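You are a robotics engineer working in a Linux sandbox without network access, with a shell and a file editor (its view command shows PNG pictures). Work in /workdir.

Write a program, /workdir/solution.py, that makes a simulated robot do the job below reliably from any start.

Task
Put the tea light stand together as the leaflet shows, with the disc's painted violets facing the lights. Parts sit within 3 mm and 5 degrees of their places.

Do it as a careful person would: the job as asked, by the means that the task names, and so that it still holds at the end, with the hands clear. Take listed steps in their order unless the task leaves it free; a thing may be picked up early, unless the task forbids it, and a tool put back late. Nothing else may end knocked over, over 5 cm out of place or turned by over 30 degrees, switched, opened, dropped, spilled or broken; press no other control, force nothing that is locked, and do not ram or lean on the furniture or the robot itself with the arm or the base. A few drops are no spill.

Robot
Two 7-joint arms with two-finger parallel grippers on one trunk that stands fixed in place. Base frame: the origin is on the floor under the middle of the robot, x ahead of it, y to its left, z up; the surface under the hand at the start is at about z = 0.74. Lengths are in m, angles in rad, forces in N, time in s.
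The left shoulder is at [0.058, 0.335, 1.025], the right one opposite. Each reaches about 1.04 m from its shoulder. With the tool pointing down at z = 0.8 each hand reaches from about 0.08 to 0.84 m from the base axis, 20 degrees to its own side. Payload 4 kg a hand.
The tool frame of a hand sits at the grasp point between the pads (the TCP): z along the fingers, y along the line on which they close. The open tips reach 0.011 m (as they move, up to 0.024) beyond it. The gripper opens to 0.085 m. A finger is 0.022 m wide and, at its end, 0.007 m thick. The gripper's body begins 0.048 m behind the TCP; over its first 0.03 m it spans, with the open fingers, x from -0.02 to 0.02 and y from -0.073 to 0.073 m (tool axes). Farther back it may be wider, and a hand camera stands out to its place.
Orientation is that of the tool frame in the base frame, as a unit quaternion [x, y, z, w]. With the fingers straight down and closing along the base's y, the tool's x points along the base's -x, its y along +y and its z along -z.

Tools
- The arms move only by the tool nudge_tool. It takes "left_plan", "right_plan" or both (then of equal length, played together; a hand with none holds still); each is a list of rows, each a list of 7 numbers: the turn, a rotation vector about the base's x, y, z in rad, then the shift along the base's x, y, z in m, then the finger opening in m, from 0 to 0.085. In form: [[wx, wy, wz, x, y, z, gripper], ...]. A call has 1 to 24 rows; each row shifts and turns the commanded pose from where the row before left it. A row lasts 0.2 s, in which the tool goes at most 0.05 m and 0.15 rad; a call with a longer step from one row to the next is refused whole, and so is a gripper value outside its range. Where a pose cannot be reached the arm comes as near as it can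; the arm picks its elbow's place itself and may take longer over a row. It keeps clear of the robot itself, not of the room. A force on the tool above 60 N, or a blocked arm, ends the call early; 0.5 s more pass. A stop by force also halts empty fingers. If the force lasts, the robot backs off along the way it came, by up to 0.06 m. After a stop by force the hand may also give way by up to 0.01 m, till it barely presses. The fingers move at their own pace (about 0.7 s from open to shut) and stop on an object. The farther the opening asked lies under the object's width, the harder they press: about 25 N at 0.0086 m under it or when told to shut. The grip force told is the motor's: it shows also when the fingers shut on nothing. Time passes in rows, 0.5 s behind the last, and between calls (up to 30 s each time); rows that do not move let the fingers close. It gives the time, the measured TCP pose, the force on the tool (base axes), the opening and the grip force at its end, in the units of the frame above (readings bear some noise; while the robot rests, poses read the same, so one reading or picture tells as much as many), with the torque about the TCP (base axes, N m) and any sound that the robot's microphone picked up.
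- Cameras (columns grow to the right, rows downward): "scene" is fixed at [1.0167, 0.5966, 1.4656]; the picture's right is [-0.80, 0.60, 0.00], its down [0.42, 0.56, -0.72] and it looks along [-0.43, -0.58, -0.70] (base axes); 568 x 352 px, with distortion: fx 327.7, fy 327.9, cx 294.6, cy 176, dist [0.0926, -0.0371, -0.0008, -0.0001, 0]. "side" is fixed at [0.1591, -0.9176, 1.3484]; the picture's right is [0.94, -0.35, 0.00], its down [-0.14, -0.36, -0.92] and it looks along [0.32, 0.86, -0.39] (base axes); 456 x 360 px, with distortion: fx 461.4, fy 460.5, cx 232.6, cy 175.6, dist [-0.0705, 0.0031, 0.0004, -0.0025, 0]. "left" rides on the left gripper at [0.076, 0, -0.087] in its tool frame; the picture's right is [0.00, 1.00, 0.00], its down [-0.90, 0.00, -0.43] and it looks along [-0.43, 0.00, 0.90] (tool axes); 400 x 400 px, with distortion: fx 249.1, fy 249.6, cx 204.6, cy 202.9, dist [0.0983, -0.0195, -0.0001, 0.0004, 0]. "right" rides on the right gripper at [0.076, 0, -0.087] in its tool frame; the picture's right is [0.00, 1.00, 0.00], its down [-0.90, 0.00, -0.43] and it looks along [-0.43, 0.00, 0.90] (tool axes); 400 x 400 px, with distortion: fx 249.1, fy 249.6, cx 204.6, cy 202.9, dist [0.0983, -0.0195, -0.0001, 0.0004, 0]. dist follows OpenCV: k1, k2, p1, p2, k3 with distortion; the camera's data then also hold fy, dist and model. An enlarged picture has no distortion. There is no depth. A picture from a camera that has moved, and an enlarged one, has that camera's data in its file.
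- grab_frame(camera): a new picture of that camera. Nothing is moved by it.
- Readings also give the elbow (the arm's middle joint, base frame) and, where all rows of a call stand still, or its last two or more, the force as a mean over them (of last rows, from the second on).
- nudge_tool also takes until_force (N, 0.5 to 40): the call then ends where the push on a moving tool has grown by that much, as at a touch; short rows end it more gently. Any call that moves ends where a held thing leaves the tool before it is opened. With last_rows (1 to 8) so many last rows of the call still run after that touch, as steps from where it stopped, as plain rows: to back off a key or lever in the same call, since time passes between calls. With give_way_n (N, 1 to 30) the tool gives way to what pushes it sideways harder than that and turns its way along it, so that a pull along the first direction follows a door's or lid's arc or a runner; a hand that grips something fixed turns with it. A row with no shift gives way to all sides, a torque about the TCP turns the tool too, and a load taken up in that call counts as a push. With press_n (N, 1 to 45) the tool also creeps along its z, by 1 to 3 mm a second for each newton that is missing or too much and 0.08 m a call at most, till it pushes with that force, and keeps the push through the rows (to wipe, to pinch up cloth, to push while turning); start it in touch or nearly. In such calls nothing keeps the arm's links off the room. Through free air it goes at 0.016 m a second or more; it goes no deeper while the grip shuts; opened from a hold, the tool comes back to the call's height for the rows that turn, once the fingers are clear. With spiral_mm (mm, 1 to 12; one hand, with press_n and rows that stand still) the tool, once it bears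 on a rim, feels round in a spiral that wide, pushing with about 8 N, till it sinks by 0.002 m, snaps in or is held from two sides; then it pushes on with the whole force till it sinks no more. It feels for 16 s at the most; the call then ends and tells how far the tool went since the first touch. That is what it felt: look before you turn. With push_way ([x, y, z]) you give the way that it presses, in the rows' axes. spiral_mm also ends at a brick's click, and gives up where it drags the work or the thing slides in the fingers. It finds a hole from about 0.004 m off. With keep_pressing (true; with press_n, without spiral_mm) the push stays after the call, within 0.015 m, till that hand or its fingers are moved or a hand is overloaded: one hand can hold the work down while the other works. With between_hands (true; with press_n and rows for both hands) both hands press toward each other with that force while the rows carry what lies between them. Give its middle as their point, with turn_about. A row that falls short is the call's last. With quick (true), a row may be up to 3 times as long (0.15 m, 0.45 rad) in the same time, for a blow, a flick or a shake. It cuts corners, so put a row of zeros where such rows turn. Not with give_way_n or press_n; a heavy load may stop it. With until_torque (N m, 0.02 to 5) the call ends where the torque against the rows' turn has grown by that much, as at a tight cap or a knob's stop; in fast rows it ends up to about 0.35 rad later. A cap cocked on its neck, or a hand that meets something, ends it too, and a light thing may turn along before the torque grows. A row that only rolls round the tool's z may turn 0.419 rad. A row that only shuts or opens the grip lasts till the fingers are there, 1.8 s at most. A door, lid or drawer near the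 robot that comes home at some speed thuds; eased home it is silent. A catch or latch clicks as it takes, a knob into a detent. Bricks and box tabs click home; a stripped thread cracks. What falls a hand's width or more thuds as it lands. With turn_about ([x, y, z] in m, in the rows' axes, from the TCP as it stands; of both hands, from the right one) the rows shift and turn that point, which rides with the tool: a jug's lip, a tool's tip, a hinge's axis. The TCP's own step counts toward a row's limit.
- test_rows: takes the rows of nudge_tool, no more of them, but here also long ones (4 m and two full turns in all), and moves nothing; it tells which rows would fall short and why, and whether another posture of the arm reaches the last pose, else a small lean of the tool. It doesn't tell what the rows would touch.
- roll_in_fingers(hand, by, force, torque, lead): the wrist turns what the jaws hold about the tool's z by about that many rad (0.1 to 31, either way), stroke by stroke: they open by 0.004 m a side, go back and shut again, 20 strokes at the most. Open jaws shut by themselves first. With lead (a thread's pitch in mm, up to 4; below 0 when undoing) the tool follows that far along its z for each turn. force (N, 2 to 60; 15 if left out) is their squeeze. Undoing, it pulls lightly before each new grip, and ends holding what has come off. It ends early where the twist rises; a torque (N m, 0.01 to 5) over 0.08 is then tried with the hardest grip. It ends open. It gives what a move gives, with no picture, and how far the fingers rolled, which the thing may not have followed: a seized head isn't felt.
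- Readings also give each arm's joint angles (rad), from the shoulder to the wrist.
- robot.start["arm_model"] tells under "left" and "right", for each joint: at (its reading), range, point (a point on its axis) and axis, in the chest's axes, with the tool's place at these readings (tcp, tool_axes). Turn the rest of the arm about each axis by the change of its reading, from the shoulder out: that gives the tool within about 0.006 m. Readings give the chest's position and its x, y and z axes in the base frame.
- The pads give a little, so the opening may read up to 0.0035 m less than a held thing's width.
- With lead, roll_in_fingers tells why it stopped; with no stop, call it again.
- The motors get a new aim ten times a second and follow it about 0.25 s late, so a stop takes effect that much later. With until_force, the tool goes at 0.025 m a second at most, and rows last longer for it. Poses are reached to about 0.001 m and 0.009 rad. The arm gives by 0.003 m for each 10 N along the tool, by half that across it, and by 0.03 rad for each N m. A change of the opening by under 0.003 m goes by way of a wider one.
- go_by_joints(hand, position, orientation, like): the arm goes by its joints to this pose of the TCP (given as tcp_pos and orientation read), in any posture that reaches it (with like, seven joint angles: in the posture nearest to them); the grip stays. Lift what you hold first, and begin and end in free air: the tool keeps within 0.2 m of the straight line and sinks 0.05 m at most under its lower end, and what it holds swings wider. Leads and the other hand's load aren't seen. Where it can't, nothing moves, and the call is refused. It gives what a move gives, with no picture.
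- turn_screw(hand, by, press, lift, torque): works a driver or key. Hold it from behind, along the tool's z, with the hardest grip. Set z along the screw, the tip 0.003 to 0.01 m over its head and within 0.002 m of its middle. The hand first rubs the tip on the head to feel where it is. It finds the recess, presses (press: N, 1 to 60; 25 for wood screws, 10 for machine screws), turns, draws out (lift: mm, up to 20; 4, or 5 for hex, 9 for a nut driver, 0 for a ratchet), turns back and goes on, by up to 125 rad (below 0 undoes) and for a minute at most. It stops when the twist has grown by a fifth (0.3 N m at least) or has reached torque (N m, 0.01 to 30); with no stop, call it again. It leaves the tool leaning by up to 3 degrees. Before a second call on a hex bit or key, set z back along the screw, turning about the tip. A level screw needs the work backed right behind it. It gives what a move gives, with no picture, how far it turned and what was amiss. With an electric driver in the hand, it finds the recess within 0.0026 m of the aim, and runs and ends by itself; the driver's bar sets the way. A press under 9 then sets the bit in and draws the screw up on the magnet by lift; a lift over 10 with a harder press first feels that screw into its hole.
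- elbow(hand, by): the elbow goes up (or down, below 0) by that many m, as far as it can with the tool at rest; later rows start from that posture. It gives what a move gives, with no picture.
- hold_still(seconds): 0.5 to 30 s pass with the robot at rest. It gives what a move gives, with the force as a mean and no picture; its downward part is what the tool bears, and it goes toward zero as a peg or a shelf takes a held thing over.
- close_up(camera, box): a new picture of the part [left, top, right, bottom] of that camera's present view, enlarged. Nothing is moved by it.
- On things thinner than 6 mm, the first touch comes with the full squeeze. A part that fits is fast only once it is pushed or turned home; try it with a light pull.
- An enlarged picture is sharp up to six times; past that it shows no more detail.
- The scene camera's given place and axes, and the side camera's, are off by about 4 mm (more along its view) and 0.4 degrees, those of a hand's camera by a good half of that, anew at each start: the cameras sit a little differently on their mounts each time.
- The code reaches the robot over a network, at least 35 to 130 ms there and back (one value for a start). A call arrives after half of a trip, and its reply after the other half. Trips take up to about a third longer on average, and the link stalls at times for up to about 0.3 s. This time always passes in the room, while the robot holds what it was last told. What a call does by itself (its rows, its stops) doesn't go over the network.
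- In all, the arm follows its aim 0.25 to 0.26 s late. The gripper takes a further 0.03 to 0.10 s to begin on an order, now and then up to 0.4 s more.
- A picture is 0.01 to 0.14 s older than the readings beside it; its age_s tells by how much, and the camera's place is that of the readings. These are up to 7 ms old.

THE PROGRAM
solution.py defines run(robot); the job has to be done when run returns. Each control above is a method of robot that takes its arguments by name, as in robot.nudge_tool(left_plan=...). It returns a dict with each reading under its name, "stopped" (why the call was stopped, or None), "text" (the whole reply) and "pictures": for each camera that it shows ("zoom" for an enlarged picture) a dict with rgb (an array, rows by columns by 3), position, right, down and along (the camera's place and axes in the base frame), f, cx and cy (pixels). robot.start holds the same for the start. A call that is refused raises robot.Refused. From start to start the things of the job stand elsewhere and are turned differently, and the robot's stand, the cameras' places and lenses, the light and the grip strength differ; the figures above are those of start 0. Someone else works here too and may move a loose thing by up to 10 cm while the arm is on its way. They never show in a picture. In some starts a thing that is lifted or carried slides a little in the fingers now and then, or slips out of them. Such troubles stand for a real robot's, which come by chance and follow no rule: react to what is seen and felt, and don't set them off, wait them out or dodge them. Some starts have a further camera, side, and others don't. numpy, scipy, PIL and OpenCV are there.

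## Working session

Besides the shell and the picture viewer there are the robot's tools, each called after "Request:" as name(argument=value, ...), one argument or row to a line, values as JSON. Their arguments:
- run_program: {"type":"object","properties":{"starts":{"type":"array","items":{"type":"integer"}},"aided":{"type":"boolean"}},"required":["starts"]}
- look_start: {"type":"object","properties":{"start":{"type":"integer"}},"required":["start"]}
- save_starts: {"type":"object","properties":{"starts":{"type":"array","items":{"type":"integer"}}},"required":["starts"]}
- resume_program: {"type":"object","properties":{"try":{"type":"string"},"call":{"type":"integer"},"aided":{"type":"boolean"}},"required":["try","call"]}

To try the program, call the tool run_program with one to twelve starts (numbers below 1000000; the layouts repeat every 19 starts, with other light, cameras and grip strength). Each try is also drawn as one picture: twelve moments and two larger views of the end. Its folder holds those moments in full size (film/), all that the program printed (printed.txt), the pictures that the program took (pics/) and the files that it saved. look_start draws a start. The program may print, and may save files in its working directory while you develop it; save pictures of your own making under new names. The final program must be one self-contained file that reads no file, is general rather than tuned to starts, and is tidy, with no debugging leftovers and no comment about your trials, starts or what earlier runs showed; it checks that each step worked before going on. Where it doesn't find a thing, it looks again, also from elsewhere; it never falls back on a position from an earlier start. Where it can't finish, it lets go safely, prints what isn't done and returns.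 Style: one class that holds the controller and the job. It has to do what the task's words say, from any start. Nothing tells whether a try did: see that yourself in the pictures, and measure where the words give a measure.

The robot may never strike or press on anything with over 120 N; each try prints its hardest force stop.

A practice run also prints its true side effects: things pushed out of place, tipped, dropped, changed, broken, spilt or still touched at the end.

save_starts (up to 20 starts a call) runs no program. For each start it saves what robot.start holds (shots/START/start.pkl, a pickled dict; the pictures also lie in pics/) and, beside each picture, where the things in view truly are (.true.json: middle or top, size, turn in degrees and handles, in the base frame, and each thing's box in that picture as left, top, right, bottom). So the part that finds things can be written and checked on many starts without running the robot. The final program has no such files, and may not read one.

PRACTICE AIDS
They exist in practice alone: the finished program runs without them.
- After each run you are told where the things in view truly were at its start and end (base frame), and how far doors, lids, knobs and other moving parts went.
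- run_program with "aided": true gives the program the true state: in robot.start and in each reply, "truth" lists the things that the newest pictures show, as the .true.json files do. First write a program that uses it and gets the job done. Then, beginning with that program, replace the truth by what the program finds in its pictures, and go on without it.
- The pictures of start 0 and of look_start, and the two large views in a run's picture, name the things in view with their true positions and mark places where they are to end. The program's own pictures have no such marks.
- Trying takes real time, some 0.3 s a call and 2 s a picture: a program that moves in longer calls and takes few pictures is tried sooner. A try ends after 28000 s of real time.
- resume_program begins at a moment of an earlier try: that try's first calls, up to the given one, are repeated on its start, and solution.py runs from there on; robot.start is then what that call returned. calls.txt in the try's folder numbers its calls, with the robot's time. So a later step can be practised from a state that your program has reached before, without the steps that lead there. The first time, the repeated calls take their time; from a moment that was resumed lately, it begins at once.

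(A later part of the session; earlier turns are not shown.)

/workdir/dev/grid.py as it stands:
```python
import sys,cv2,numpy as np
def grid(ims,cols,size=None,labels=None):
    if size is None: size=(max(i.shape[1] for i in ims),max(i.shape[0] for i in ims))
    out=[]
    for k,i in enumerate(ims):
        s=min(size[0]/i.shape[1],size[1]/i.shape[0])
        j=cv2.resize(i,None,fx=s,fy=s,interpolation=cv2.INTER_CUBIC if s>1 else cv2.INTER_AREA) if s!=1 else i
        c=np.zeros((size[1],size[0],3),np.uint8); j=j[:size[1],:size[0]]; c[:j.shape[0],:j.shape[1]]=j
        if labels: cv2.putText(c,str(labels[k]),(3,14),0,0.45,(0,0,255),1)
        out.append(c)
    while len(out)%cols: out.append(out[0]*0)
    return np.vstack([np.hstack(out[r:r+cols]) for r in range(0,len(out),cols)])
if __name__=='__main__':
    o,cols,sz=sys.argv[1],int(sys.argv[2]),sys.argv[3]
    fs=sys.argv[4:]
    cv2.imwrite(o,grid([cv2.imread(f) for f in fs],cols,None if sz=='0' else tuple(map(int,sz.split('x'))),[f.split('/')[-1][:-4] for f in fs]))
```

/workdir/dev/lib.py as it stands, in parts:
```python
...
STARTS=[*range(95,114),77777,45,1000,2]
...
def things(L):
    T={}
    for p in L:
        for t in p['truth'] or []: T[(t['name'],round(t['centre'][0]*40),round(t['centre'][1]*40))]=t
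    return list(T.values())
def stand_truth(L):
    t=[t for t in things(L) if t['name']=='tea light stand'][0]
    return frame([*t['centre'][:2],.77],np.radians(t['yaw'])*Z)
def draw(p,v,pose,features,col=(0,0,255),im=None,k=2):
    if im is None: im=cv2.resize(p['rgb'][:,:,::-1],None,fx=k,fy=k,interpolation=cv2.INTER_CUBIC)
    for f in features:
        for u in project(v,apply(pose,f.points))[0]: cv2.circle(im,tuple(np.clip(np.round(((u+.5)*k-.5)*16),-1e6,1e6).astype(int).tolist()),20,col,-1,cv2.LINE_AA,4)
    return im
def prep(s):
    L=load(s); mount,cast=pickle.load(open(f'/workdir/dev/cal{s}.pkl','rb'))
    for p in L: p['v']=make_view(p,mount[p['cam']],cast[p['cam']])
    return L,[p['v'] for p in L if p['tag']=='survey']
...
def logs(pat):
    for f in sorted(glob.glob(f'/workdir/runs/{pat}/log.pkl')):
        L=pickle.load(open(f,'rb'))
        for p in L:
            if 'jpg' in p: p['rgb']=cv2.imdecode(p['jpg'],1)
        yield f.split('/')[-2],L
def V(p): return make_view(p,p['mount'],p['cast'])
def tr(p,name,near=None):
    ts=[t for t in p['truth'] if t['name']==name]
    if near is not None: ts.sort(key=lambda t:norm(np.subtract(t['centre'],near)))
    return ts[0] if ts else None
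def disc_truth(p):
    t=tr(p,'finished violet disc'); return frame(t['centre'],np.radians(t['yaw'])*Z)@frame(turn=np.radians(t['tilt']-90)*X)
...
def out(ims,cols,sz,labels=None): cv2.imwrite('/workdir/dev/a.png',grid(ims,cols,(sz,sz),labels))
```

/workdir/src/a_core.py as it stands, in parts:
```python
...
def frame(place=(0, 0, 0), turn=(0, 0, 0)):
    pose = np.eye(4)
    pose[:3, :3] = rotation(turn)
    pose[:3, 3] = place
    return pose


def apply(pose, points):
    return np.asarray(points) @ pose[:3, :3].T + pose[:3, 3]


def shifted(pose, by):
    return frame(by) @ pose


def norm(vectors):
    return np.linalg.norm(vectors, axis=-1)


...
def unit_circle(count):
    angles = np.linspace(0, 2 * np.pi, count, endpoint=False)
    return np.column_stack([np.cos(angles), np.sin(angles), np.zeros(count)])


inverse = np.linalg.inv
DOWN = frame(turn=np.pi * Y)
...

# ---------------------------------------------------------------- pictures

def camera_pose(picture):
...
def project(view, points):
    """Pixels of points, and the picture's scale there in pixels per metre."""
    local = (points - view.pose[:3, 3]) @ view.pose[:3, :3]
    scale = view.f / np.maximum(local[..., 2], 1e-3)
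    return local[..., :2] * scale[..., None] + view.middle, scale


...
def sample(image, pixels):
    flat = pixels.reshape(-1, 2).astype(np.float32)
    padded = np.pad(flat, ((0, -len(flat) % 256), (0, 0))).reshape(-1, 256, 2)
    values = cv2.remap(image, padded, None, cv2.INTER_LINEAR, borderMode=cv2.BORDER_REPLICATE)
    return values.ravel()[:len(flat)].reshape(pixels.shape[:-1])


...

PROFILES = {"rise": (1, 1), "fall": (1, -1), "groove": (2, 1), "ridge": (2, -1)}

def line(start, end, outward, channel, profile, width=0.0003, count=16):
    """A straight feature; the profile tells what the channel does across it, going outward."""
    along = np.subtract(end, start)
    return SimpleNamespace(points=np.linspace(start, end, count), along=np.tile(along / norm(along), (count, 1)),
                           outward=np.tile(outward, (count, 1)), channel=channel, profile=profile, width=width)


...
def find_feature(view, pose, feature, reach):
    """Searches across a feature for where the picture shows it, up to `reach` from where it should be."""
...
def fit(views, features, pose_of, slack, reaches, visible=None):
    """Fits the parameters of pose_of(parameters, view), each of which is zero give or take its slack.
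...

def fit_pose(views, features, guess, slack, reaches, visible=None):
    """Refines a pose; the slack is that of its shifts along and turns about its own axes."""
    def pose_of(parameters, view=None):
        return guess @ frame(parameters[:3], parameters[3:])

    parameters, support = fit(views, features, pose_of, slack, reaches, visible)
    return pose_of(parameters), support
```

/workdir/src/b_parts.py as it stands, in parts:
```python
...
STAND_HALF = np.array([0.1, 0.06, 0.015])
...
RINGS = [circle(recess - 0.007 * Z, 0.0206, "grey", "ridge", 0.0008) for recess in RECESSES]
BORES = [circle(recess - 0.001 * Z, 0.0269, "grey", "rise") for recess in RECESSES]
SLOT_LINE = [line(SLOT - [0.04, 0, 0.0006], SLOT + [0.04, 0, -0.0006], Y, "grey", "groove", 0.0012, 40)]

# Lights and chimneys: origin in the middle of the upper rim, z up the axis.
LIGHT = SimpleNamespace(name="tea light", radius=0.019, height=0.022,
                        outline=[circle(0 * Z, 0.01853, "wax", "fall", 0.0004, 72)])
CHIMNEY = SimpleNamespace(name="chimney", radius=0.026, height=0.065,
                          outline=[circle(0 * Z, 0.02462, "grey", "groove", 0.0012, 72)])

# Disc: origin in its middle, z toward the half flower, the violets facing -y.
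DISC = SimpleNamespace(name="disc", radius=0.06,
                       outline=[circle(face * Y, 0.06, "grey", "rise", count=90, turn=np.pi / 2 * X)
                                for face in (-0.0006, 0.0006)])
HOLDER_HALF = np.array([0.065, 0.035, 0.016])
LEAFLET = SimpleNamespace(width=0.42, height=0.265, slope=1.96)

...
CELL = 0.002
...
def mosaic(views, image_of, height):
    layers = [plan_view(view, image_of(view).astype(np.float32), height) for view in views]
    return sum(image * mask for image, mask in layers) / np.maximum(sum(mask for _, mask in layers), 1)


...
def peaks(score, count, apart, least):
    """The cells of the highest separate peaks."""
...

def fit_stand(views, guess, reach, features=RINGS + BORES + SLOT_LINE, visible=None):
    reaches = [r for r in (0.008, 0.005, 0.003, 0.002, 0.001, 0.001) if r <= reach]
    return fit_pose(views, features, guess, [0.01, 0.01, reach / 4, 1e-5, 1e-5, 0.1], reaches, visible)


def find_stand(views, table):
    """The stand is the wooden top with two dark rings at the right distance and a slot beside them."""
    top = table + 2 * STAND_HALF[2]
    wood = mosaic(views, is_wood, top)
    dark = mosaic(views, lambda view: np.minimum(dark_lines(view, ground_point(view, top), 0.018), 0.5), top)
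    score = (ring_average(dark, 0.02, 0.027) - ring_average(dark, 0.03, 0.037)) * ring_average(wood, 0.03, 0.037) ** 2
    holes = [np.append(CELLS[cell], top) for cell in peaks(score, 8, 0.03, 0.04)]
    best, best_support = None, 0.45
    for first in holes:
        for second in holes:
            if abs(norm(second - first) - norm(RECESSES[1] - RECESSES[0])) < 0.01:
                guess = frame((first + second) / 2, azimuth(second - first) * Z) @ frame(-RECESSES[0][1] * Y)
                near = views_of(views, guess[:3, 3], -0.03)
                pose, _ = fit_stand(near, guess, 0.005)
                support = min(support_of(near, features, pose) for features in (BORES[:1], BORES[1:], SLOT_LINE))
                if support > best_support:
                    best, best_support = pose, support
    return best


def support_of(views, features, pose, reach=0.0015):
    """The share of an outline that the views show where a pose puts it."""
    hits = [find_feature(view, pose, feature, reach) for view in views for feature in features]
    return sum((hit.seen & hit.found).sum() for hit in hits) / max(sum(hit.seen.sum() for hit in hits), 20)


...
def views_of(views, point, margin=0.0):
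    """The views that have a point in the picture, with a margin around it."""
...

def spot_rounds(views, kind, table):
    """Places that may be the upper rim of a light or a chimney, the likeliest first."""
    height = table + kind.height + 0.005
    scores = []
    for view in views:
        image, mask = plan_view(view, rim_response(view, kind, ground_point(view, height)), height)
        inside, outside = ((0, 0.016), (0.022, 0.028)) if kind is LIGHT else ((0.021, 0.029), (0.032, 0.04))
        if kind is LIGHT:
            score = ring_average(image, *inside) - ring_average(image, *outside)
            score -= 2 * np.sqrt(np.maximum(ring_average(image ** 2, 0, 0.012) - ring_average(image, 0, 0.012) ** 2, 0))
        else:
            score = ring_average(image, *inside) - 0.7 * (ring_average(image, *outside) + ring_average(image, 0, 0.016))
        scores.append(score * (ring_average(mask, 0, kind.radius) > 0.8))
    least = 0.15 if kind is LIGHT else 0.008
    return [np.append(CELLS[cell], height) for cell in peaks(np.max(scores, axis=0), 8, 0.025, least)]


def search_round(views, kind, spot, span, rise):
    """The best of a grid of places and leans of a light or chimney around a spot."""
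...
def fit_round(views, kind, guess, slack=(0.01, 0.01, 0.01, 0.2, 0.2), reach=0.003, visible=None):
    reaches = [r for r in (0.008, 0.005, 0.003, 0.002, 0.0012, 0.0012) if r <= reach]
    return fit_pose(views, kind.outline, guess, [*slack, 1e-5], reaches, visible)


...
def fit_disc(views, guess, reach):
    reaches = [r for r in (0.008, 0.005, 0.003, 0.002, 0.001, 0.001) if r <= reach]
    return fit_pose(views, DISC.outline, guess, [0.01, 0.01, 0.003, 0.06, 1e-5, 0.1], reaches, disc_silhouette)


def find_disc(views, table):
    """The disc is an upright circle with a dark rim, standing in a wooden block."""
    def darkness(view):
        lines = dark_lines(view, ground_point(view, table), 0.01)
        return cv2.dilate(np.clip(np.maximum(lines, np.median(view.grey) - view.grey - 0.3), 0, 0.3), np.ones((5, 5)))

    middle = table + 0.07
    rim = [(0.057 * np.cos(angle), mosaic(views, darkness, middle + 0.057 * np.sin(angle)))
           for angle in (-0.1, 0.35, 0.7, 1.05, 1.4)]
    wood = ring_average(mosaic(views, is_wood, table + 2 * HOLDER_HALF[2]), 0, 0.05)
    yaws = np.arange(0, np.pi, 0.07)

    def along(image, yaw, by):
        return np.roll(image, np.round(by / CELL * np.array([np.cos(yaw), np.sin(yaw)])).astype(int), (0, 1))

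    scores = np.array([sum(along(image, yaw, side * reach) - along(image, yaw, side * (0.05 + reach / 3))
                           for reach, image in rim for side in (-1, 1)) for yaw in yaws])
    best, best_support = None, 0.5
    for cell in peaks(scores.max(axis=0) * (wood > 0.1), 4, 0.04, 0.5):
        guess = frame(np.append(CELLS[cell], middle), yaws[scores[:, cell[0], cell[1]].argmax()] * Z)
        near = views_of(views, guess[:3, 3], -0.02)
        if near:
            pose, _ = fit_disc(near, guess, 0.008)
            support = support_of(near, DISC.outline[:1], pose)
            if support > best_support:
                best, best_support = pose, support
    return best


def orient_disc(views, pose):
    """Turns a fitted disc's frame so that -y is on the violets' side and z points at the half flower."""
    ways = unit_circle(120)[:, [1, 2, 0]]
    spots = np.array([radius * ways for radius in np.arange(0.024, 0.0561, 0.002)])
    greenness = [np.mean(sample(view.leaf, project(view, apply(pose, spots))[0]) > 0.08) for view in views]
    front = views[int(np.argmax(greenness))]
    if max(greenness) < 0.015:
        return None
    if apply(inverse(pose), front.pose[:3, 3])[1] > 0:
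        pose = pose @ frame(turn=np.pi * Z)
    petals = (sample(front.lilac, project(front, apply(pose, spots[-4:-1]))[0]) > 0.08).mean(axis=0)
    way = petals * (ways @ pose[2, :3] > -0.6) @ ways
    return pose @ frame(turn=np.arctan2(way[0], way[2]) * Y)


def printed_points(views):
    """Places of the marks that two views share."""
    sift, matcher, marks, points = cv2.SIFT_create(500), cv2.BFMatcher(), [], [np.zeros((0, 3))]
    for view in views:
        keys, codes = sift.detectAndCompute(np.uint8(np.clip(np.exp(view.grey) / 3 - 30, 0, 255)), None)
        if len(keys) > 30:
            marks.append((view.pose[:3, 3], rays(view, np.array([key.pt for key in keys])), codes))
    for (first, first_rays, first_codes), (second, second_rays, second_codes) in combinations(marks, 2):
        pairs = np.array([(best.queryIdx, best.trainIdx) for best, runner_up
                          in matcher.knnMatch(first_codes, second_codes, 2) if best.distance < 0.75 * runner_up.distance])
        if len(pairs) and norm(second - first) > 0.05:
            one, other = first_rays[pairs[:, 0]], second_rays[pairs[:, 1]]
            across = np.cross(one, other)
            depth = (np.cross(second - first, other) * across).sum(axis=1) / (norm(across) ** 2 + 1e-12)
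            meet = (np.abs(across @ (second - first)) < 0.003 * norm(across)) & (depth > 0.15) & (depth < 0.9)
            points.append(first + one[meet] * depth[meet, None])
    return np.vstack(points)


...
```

View /workdir/dev/a.png

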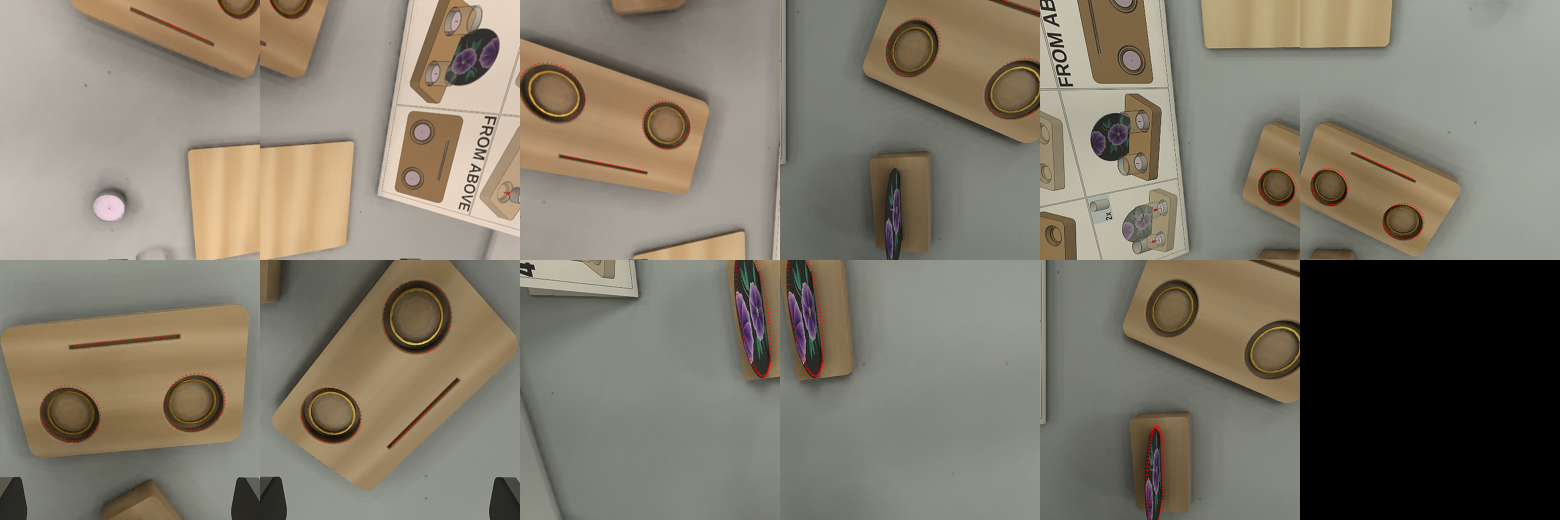

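```bash
cd /workdir && python3 - <<'E'
s=open('/workdir/src/b_parts.py').read()
s=s.replace('def support_of(views, features, pose, reach=0.0015):','def support_of(views, features, pose, reach=0.003):')
s=s.replace('def find_stand(views, table):','def find_stand(views, table, free):').replace('peaks(score, 8, 0.03, 0.04)','peaks(score * free, 8, 0.03, 0.04)')
s=s.replace('def spot_rounds(views, kind, table):','def spot_rounds(views, kind, table, free):').replace('peaks(np.max(scores, axis=0), 8','peaks(np.max(scores, axis=0) * free, 8')
s=s.replace('def find_disc(views, table):','def find_disc(views, table, free):').replace('* (wood > 0.1), 4,','* (wood > 0.1) * free, 3,')
s=s.replace('''    best, best_support = None, 0.5
    for cell in peaks(scores.max''','''    for cell in peaks(scores.max''')
s=s.replace('''        if near:
            pose, _ = fit_disc(near, guess, 0.008)
            support = support_of(near, DISC.outline[:1], pose)
            if support > best_support:
                best, best_support = pose, support
    return best
''','''        if near:
            pose, support = search_disc(near, guess)
            if support.mean() > 0.5:
                return pose
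    return None
''')
s=s.replace('''def find_disc(''','''def search_disc(views, guess):
    return best_of(fit_disc(views, guess @ frame(along * X, turn * Z), 0.008)
                   for turn in (0, -0.14, 0.14) for along in (0, -0.012, 0.012))


def find_disc(''')
s=s.replace('frame(turn=np.arctan2(way[0], way[2]) * Y)','frame(turn=(np.arctan2(way[0], way[2]) - HALF_FLOWER) * Y)')
s=s.replace('slope=1.96','slope=1.78').replace('''# Disc: origin in its middle, z toward the half flower, the violets facing -y.
''','''# Disc: origin in its middle, the violets facing -y, z up as in the leaflet, with the half flower beside it.
HALF_FLOWER = -0.25
''').replace("and z points at the half flower.","and z is at the picture's top.")
open('/workdir/src/b_parts.py','w').write(s)
s=open('/workdir/src/a_core.py').read()
s+='''

def best_of(fits, enough=0.7):
    """The first of a run of fits that is well borne out, else the best."""
    tried = []
    for pose, support in fits:
        tried.append((pose, support))
        if support.min() > enough:
            break
    return max(tried, key=lambda entry: entry[1].mean())
'''
open('/workdir/src/a_core.py','w').write(s)
E
cat > dev/t14.py <<'E'
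exec(open('/workdir/dev/lib.py').read())
ims=[]
for n,L in logs('010*'):
    for i,p in enumerate(L):
        if p['tag']=='shut' and p['widths']['right']>.01:
            kind=LIGHT if L[i-1]['tag']=='tea light' else CHIMNEY
            t=tr(L[i-1],L[i-1]['tag'],p['tools']['right'][:3,3]); c=np.array([*t['centre'][:2],t['foot_top_z'][1]])
            P,s=fit_round([V(L[i-1]),V(L[i-2])],kind,frame(c)); P=frame(P[:3,3])
            H=inverse(p['tools']['right'])@P; H=frame(H[:3,3])@DOWN
            print(n,kind.name,'prior',1e3*H[:3,3],'z bias',round(1e3*(P[2,3]-c[2]),1))
            for lim in (1.1,.8):
                r=[]
                for q in L[i:i+8]:
                    if q['tag'] in('shut','lifted','over','hover','in'):
                        T=q['tools']['right']; vis=lambda v,pose,pts:abs(pts[:,1])<lim*kind.radius
                        F,s=fit_round([V(q)],kind,T@H,visible=vis); M=inverse(T)@F
                        r.append(f"{(1e3*(M[:3,3]-H[:3,3])).round(1)}{np.degrees(M[:2,2]).round(1)}{s[0]:.1f}")
                        if lim>1 and q['tag']=='hover': ims.append(draw(q,V(q),F,kind.outline))
                print('  ',lim,' '.join(r))
out(ims,4,400)
E
python3 dev/t14.py
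```

```text
010_start5 tea light prior [-0.06 -0.42 13.93] z bias 0.9
   1.1 [-0.2  0.5  0.6][ 1.1 -0. ]1.0 [-0.1  0.5  0.5][0.8 0.1]1.0 [-0.   0.4  0.3][ 0.7 -0.3]1.0 [0.  0.5 0.2][0.7 0.1]1.0 [-0.   0.5  0.3][ 0.7 -0.3]1.0
   0.8 [ 0.5  0.5 -0.4][0.1 0. ]1.0 [ 0.5  0.5 -0.4][-0.  0.]1.0 [ 0.6  0.5 -0.6][-0.2 -0.2]1.0 [ 0.6  0.5 -0.6][-0.1  0.1]1.0 [ 0.9  0.5 -1. ][-0.7 -0.2]1.0
010_start5 tea light prior [ 0.21 -0.2  14.63] z bias 1.1
   1.1 [-0.4  0.2  0.6][0.8 0. ]1.0 [-0.3  0.2  0.3][0.7 0.1]1.0 [-0.3  0.2  0.4][ 0.8 -0.2]1.0 [-0.2  0.2  0.3][ 0.8 -0.3]1.0 [-0.5  0.2  0.6][ 0.8 -0.4]1.0
   0.8 [ 0.4  0.3 -0.7][-0.4  0.1]1.0 [ 0.3  0.2 -0.5][-0.1  0. ]1.0 [ 0.5  0.2 -0.7][-0.3 -0.2]1.0 [ 0.7  0.2 -1. ][-0.5 -0.3]1.0 [-0.2  0.2  0.2][ 0.3 -0.5]1.0
010_start5 chimney prior [ 0.02 -0.11 -5.11] z bias 1.7
   1.1 [0.4 0.1 0.3][ 0.2 -0. ]0.9 [0.3 0.1 0.4][ 0.3 -0.2]0.8 [ 0.7  0.  -0.1][0.  0.3]0.7 [0.5 0.1 0.1][ 0. -0.]0.8 [0.2 0.1 0.4][ 0.3 -0. ]0.9
   0.8 [0.2 0.1 0.5][ 0.4 -0. ]1.0 [0.2 0.1 0.6][ 0.5 -0.1]1.0 [-0.1  0.2  0.9][ 0.7 -0.1]0.8 [0.3 0.1 0.4][ 0.3 -0.1]1.0 [0.1 0.1 0.6][ 0.5 -0. ]1.0
010_start5 chimney prior [-0.25  0.28 -4.43] z bias 1.4
   1.1 [ 0.9 -0.4 -0.1][ 0.5 -0.5]0.9 [ 0.9 -0.4 -0.1][ 0.6 -0.4]0.8 [ 0.9 -0.4 -0.1][ 0.5 -0.4]0.8 [ 0.8 -0.4  0. ][ 0.6 -0.4]0.9 [ 0.8 -0.4  0.1][ 0.7 -0.3]0.9
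   0.8 [ 0.7 -0.4  0.2][ 0.7 -0.4]1.0 [ 0.7 -0.4  0.1][ 0.8 -0.4]1.0 [ 0.7 -0.4  0.1][ 0.7 -0.4]1.0 [ 0.7 -0.4  0.1][ 0.6 -0.4]1.0 [ 0.6 -0.4  0.2][ 0.9 -0.4]1.0
010_start9 tea light prior [-0.36 -0.32 12.76] z bias 1.7
   1.1 [-0.4  0.3  1.5][ 0.8 -0.1]1.0 [-0.5  0.3  1.6][ 0.8 -0.1]1.0 [-0.4  0.3  1.5][ 0.7 -0.2]1.0 [-0.7  0.3  3.6][-0. -0.]1.0 [-0.7  0.3  3.6][ 0.7 -0.1]1.0
   0.8 [0.2 0.3 0.6][-0.2 -0.1]1.0 [0.2 0.3 0.6][-0.2 -0.1]1.0 [0.1 0.3 0.7][-0.  -0.2]1.0 [-0.1  0.3  2.7][-0.9 -0.1]1.0 [-0.2  0.3  2.8][-0.1 -0.1]1.0
010_start9 chimney prior [-0.49 -0.18 -6.72] z bias 2.7
   1.1 [-0.1  0.3  2. ][0.7 0.2]0.7 [-2.4  0.4  4. ][5.8 1.5]0.6 [-0.1  0.3  2. ][0.6 0.2]0.7 [-0.5  0.3  4. ][ 1.2 -0. ]0.7 [-0.4  0.3  3.9][ 1.2 -0.1]0.7
   0.8 [0.2 0.3 1.5][0.2 0.2]1.0 [ 0.4 -0.3  0.5][2.3 3.3]0.8 [0.1 0.3 1.7][0.4 0.1]0.9 [0.  0.2 3.4][ 0.6 -0.1]0.9 [0.  0.2 3.4][ 0.7 -0.1]0.9
010_start9 chimney prior [-0.59  0.38 -6.01] z bias 2.2
   1.1 [-0.4 -0.3  1.3][1.  0.1]0.8 [-0.4 -0.4  1.2][1.2 0.2]0.7 [-0.4 -0.4  1.3][0.8 0. ]0.7 [-0.7 -0.4  1.6][ 1.1 -0.1]0.8 [-0.7 -0.3  1.6][ 0.9 -0. ]0.7
   0.8 [-0.2 -0.4  1. ][0.8 0. ]1.0 [-0.6 -0.4  1.5][1.5 0.2]0.9 [-0.1 -0.4  0.9][ 0.4 -0. ]0.9 [-0.4 -0.4  1.3][ 0.7 -0.1]0.9 [-0.3 -0.4  1. ][ 0.2 -0.1]0.8
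```

View /workdir/dev/a.png

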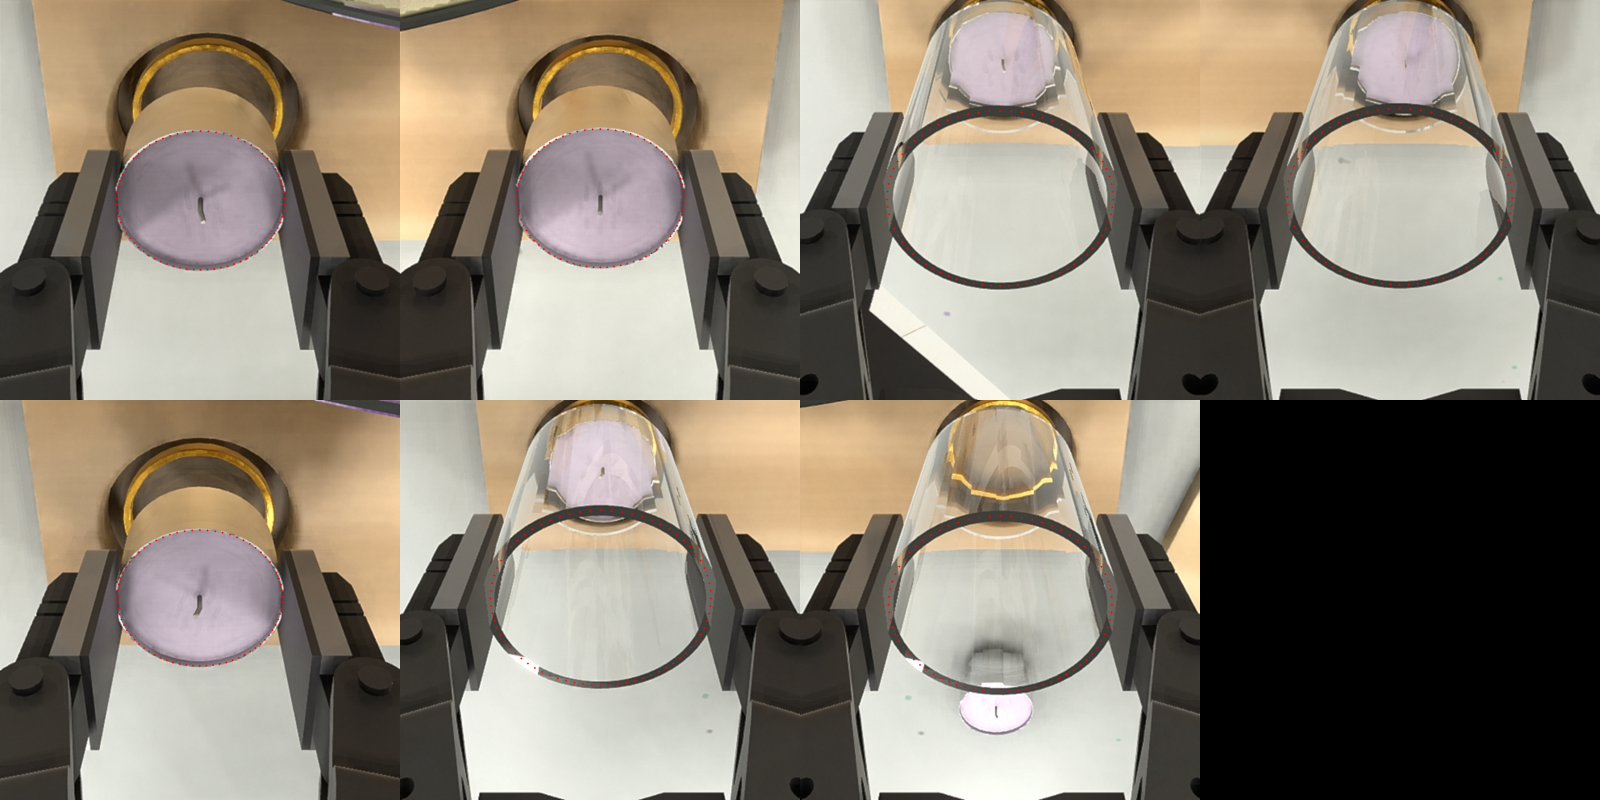

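```bash
cd /workdir && cat dev/t9.py | head -30; python3 - <<'E'
s=open('/workdir/src/b_parts.py').read()
s=s.replace('''
# Lights and chimneys: origin''','''EDGES = [line(outward * STAND_HALF + along - depth * Z, outward * STAND_HALF - along - depth * Z,
              outward, "wood", "fall", 0.0005, 24)
         for outward, along in ((X, 0.045 * Y), (-X, 0.045 * Y), (Y, 0.085 * X), (-Y, 0.085 * X))
         for depth in (0.002, 0.029)]

# Lights and chimneys: origin''')
open('/workdir/src/b_parts.py','w').write(s)
E
cat > dev/t15.py <<'E'
exec(open('/workdir/dev/lib.py').read())
R=[]
for s in STARTS[::2]:
    L,_=prep(s); C=[p['v'] for p in L if p['tag']=='stand']
    for v in C:
        P,sup=fit_stand([v],stand_truth(L),.005); c=apply(inverse(P),v.pose[:3,3])
        for k,f in enumerate(EDGES):
            o=(c-f.points[0])@f.outward[0]
            if (o>0)==(k%2==1):
                h=find_feature(v,P,f,.002); u=project(v,apply(P,f.points))[0]; m=((h.spots-u)*h.across).sum(1)[h.seen&h.found]
                if len(m)>8: R.append((np.degrees(np.arctan2(o,c[2])),1e3*np.median(m),len(m)/h.seen.sum()))
R=np.array(R)
for a in range(-40,10,5):
    r=R[(R[:,0]>=a)&(R[:,0]<a+5)]
    if len(r): print(a,len(r),np.median(r[:,1]).round(2),r[:,1].std().round(2),r[:,2].mean().round(2))
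E
python3 dev/t15.py
```

```text
from lib import *
import time
R={}
for s in STARTS:
    L,V=prep(s)
    for kind,name in((LIGHT,'tea light'),(CHIMNEY,'glass chimney')):
        S=spot_rounds(V,kind,.74); T=[t for t in things(L) if t['name']==name]
        for c in S:
            t=min(T,key=lambda t:norm((c-t['centre'])[:2])); true=norm((c-t['centre'])[:2])<.02
            W=views_of(V,c,.01); t0=time.process_time()
            if not W: continue
            g=search_round(W,kind,c,.01,.008); P,sup=fit_round(W,kind,g)
            pts=apply(P,np.vstack([unit_circle(12)*r for r in(.008,.012,.015)]))
            li=np.array([sample(v.lilac,project(v,pts)[0]) for v in W]); gr=np.array([sample(v.grey,project(v,pts)[0]) for v in W])
            row=[s,*c[:2]*1e3,len(W),sup.mean(),P[2,3]*1e3,np.median(li)*100,gr.std(1).mean()*100,time.process_time()-t0]
            if true:
                off=.005 if kind is LIGHT else .0325
                row+=[*(apply(P,-off*Z)-t['centre'])*1e3,tiltdeg(P)-t['tilt']]
                C=[p for p in L if p['tag']==name and 'part' in p and norm(np.array(p['part']['centre'])-t['centre'])<.01]
                W=[p['v'] for p in C]; bias=(camera_pose(C[0])@inverse(CAMERA))[:3,3]-C[0]['tcp']
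                g=search_round(W,kind,c,.01,.008); P,sup=fit_round(W,kind,g)
                row+=[*(apply(P,-off*Z)-t['centre']-bias)*1e3,tiltdeg(P)-t['tilt'],sup.min(),sup.mean()]
            R.setdefault((name,true),[]).append(row)
for k,v in R.items():
    v=np.array(v); print(k,len(v)); print(np.percentile(v[:,3:],[0,10,50,90,100],axis=0))
    if not k[1]: print(v[np.argsort(-v[:,4])[:5]])
-40 6 1.3 0.18 1.0
-35 17 1.11 0.24 0.98
-30 26 1.05 0.17 1.0
-25 18 0.83 0.23 1.0
-20 13 0.77 0.28 1.0
-15 17 0.53 0.43 1.0
-10 17 0.62 0.39 0.98
-5 11 0.6 0.35 1.0
0 15 -0.41 0.42 1.0
```

```bash
cd /workdir && python3 - <<'E'
s=open('/workdir/src/b_parts.py').read()
s=s.replace('''EDGES = [line(outward * STAND_HALF + along - depth * Z, outward * STAND_HALF - along - depth * Z,
              outward, "wood", "fall", 0.0005, 24)
         for outward, along in ((X, 0.045 * Y), (-X, 0.045 * Y), (Y, 0.085 * X), (-Y, 0.085 * X))
         for depth in (0.002, 0.029)]
''','''EDGES = [line(middle + along, middle - along, outward, "wood", "fall", 0.0005, 12)
         for outward, along in ((X, 0.045 * Y), (-X, 0.045 * Y), (Y, 0.085 * X), (-Y, 0.085 * X))
         for middle in (outward * (STAND_HALF + 0.0004) - 0.0005 * Z, outward * (STAND_HALF - 0.0004) - 0.029 * Z)]
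''')
s=s.replace('''def fit_stand(views, guess, reach, features=RINGS + BORES + SLOT_LINE, visible=None):
    reaches = [r for r in (0.008, 0.005, 0.003, 0.002, 0.001, 0.001) if r <= reach]
    return fit_pose(views, features, guess, [0.01, 0.01, reach / 4, 1e-5, 1e-5, 0.1], reaches, visible)
''','''def fit_stand(views, guess, reach, rise=0.001, hidden=None):
    def visible(view, pose, points):
        outside = np.sign(points) * (np.abs(points) > STAND_HALF - 0.002) * [1, 1, 0]
        side_shows = ((apply(inverse(pose), view.pose[:3, 3]) - points) * outside).sum(axis=1) > 0
        outlines = side_shows == (points[:, 2] < -STAND_HALF[2])
        return outlines & ~hidden(view, apply(pose, points)) if hidden else outlines

    return fit_pose(views, RINGS + BORES + SLOT_LINE + EDGES, guess, [0.01, 0.01, rise, FIXED, FIXED, 0.1],
                    reach, visible)
''')
s=s.replace('''    reaches = [r for r in (0.008, 0.005, 0.003, 0.002, 0.0012, 0.0012) if r <= reach]
    return fit_pose(views, kind.outline, guess, [*slack, 1e-5], reaches, visible)
''','''    return fit_pose(views, kind.outline, guess, [*slack, FIXED], reach, visible)


def looks_like_wax(views, pose):
    spots = apply(pose, np.vstack([radius * unit_circle(12) for radius in (0.008, 0.012, 0.015)]))
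    lilac, grey = np.swapaxes([[sample(image, project(view, spots)[0]) for image in (view.lilac, view.grey)]
                               for view in views], 0, 1)
    return np.median(lilac, axis=1).max() > 0.015 and grey.std(axis=1).min() < 0.07


def find_rounds(views, kind, ground, free):
    """The poses of the lights or chimneys that stand at a height, with their support, the surest first."""
    found = []
    for spot in spot_rounds(views, kind, ground, free):
        near = views_of(views, spot, 0.01)
        if near:
            pose, support = fit_round(near, kind, search_round(near, kind, spot, 0.01, 0.008))
            support = (support.mean() + support.max()) / 2
            if (support > kind.least_support and pose[2, 3] > ground + kind.height - 0.008
                    and (kind is CHIMNEY or looks_like_wax(near, pose))):
                found.append((pose, support))
    return sorted(found, key=lambda entry: -entry[1])


def fit_held_round(view, kind, tool, expected):
    """Where a light or chimney is in the fingers: where it was, slid down, or turned between the pads."""
    def clear_of_pads(view, pose, points):
        return np.abs(apply(inverse(tool) @ pose, points)[:, 1]) < 0.88 * kind.radius

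    def fit_from(guess, lean):
        return fit_round([view], kind, guess, (0.003, 0.003, 0.01, lean, lean), visible=clear_of_pads)

    slid = [shifted(expected, -drop * Z) for drop in np.arange(0, kind.pivot + kind.bite, 0.005)]
    pose, support = best_of(fit_from(guess, 0.004) for guess in slid)
    if support[0] < 0.8:
        pads = tool @ frame((tip_reach(kind.width) - kind.bite) * Z)
        turned = [pads @ frame(turn=angle * Y) @ inverse(pads) @ pose for angle in (0, 0.2, -0.2, 0.4, -0.4)]
        other, other_support = best_of(fit_from(guess, 0.2) for guess in turned)
        if other_support[0] > support[0] + 0.15:
            return other, other_support[0]
    return pose, support[0]
''')
s=s.replace('''    reaches = [r for r in (0.008, 0.005, 0.003, 0.002, 0.001, 0.001) if r <= reach]
    return fit_pose(views, DISC.outline, guess, [0.01, 0.01, 0.003, 0.06, 1e-5, 0.1], reaches, disc_silhouette)''','''    return fit_pose(views, DISC.outline, guess, [0.01, 0.01, 0.003, 0.06, FIXED, 0.1], reach, disc_silhouette)''')
s=s.replace('''LIGHT = SimpleNamespace(name="tea light", radius=0.019, height=0.022,
''','''LIGHT = SimpleNamespace(name="tea light", radius=0.019, height=0.022, width=0.038, pivot=0.0055, bite=0.005,
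                        sunk=0.012, least_support=0.45,
''').replace('''CHIMNEY = SimpleNamespace(name="chimney", radius=0.026, height=0.065,
''','''CHIMNEY = SimpleNamespace(name="chimney", radius=0.026, height=0.065, width=0.052, pivot=0.026, bite=0.014,
                          sunk=0.012, least_support=0.24,
''').replace('''DISC = SimpleNamespace(name="disc", radius=0.06,
''','''DISC = SimpleNamespace(name="disc", radius=0.06, height=0.06, width=0.0012, pivot=0.0, bite=-0.003, sunk=0.019,
''')
s=s.replace('''def printed_points(''','''def fit_held_disc(views, tool, expected):
    """The camera sees a held disc edge-on, as a line. The rays along which that line ends touch its rim."""
    camera = apply(inverse(tool), views[0].pose[:3, 3]) * [1, 0, 1]

    def end_of_line(view, angles):
        along = camera + 0.115 * np.column_stack([-np.sin(angles), 0 * angles, np.cos(angles)])
        probes = along[:, None] + np.outer(np.arange(-12, 13) * 0.0002, Y)
        grey = sample(cv2.GaussianBlur(view.grey, (0, 0), 1.2), project(view, apply(tool, probes))[0])
        left, right = grey[:, 7:-7] - grey[:, :-14], grey[:, 7:-7] - grey[:, 14:]
        contrast = (np.minimum(np.abs(left), np.abs(right)) * (left * right > 0)).max(axis=1)
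        return angles[np.cumsum(np.minimum(contrast, 0.09) - 0.035).argmax()]

    near = end_of_line(views[0], np.linspace(0.36, 0.0, 240))
    far = end_of_line(views[1], np.linspace(0.88, 1.09, 140))
    middle = apply(inverse(tool), expected[:3, 3]) - camera
    if far > 0.91:
        way = (near + far) / 2
        middle = DISC.radius / np.sin((far - near) / 2) * np.array([-np.sin(way), 0, np.cos(way)])
    else:  # the far end is behind the pads
        middle[2] = np.clip((DISC.radius + middle[0] * np.cos(near)) / -np.sin(max(near, 0.05)), 0.135, 0.165)
    return shifted(expected, apply(tool, (camera + middle) * [1, 0, 1]) - expected[:3, 3])


def bare_table(views, table):
    """For each cell of the bare table, how far it is from anything else: a thing, an edge, or what wasn't seen."""
    def plain(view):
        grey = cv2.medianBlur(np.uint8(np.clip(80 * (view.grey - 4), 0, 255)), 9)
        steps = cv2.morphologyEx(grey, cv2.MORPH_GRADIENT, np.ones((7, 7)))
        return (steps < 7) & (np.abs(cv2.blur(view.wood, (9, 9))) < 0.15)

    room = CELL * cv2.distanceTransform(np.uint8(mosaic(views, plain, table) > 0.7), cv2.DIST_L2, 5)
    patches = cv2.connectedComponents(np.uint8(room > 0.008))[1]
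    sizes = np.bincount(patches.ravel(), weights=room.ravel() > 0.008)
    return room * (patches == sizes.argmax())


def printed_points(''')
open('/workdir/src/b_parts.py','w').write(s)
s=open('/workdir/src/a_core.py').read()
s=s.replace('def fit_pose(views, features, guess, slack, reaches, visible=None):','def fit_pose(views, features, guess, slack, reach, visible=None):').replace('''    parameters, support = fit(views, features, pose_of, slack, reaches, visible)
    return pose_of(parameters), support''','''    reaches = [step for step in (0.008, 0.005, 0.003, 0.002, 0.0012, 0.0012) if step <= reach]
    parameters, support = fit(views, features, pose_of, slack, reaches, visible)
    return pose_of(parameters), support''').replace('''PROFILES = {''','''FIXED = 1e-5
PROFILES = {''')
s=s.replace('''# ---------------------------------------------------------------- pictures
''','''def tip_reach(opening):
    """How far the finger tips reach beyond the TCP; they swing forward as they shut."""
    return np.sqrt(0.05715 ** 2 - (opening / 2 - 0.0049) ** 2) - 0.0326


# ---------------------------------------------------------------- pictures
''')
open('/workdir/src/a_core.py','w').write(s)
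E
cat > dev/t16.py <<'E'
exec(open('/workdir/dev/lib.py').read())
import time
ims=[]
for n,L in logs('013*'):
    r=[]
    for i in (26,28,30,33):
        T=L[i]['tools']['left']; P=fit_held_disc([V(L[i]),V(L[i+1])],T,T@frame(.026*Z)); r.append(f"{(1e3*apply(inverse(T),P[:3,3]))[::2].round(1)}/{(1e3*apply(inverse(T),disc_truth(L[i])[:3,3]))[::2].round(0)}")
    S=[V(p) for p in L if p['tag']=='survey']
    print(n,*r, find_stand(S,.74,1) is not None, find_disc(S,.74,1) is not None)
    for kind,name in((LIGHT,'tea light'),(CHIMNEY,'glass chimney')):
        t=time.time(); F=find_rounds(S,kind,.74,1)
        print('   ',name,[(round(1e3*min(norm((P[:3,3]-t['centre'])[:2]) for t in things(L) if t['name']==name)),round(float(s),2)) for P,s in F],round(time.time()-t,1))
    room=bare_table(S,.74); g=mosaic(S,lambda v:np.exp(v.grey)/3-30,.74)
    im=np.dstack([g,g*.6+np.clip(room/.04,0,1)*100,g*.8]); ims.append(np.uint8(np.clip(im,0,255))[::-1,::-1])
cv2.imwrite('/workdir/dev/a.png',grid(ims,4,(400,262)))
E
python3 dev/t16.py
```

```text
013_start0 [-0.4 25. ]/[-0. 26.] [-0.3 24.3]/[-0. 26.] [-0.3 24.8]/[-1. 26.] [-0.2 24.9]/[-1. 26.] True True
    tea light [] 1.0
    glass chimney [(1, 0.85), (0, 0.82), (180, 0.34), (196, 0.3), (313, 0.29)] 0.9
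013_start1 [ 0.8 23.2]/[ 1. 26.] [ 0.6 23.6]/[ 1. 26.] [ 0.3 25.6]/[ 1. 26.] [ 0.4 25.4]/[ 1. 26.] True True
    tea light [] 1.0
    glass chimney [(2, 0.92), (1, 0.83)] 0.8
013_start12 [-1.1 26.2]/[-1. 26.] [-1.2 26.5]/[-1. 26.] [-0.7 23.6]/[-1. 26.] [-0.7 23.6]/[-1. 27.] True True
    tea light [] 0.9
    glass chimney [(2, 0.88), (8, 0.87), (311, 0.25)] 0.9
013_start13 [-0.8 25.5]/[ 0. 26.] [-0.8 25.5]/[-0. 26.] [-0.7 25.8]/[-1. 26.] [ 2.7 23.6]/[-0. 26.] True True
    tea light [] 0.9
    glass chimney [(0, 0.92), (1, 0.87)] 0.9
013_start18 [ 1.5 26.4]/[ 1. 27.] [ 1.5 26.6]/[ 1. 26.] [ 1.5 26.6]/[ 1. 27.] [ 2.  22.8]/[ 1. 27.] True True
    tea light [] 1.0
    glass chimney [(1, 0.83), (1, 0.57)] 0.9
013_start4 [-0.7 24.7]/[-0. 26.] [-0.5 24.8]/[ 0. 26.] [-0.7 24.9]/[-1. 26.] [-0.7 24.9]/[-1. 26.] True True
    tea light [] 1.0
    glass chimney [(0, 0.77), (2, 0.75), (351, 0.42), (483, 0.28), (235, 0.27)] 0.9
013_start6 [ 0.1 24.2]/[-0. 26.] [ 0.1 24.2]/[ 0. 27.] [ 0.1 24.2]/[ 1. 27.] [ 0.2 23.7]/[ 1. 26.] True True
    tea light [] 1.1
    glass chimney [(1, 0.88), (2, 0.86), (492, 0.28), (617, 0.26)] 1.0
013_start8 [ 1.4 23. ]/[ 0. 26.] [ 0.9 25.8]/[ 1. 26.] [ 1.1 25.5]/[ 0. 26.] [ 0.9 25.6]/[ 1. 26.] True True
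    tea light [] 1.1
    glass chimney [(1, 0.95), (1, 0.94)] 0.9
```

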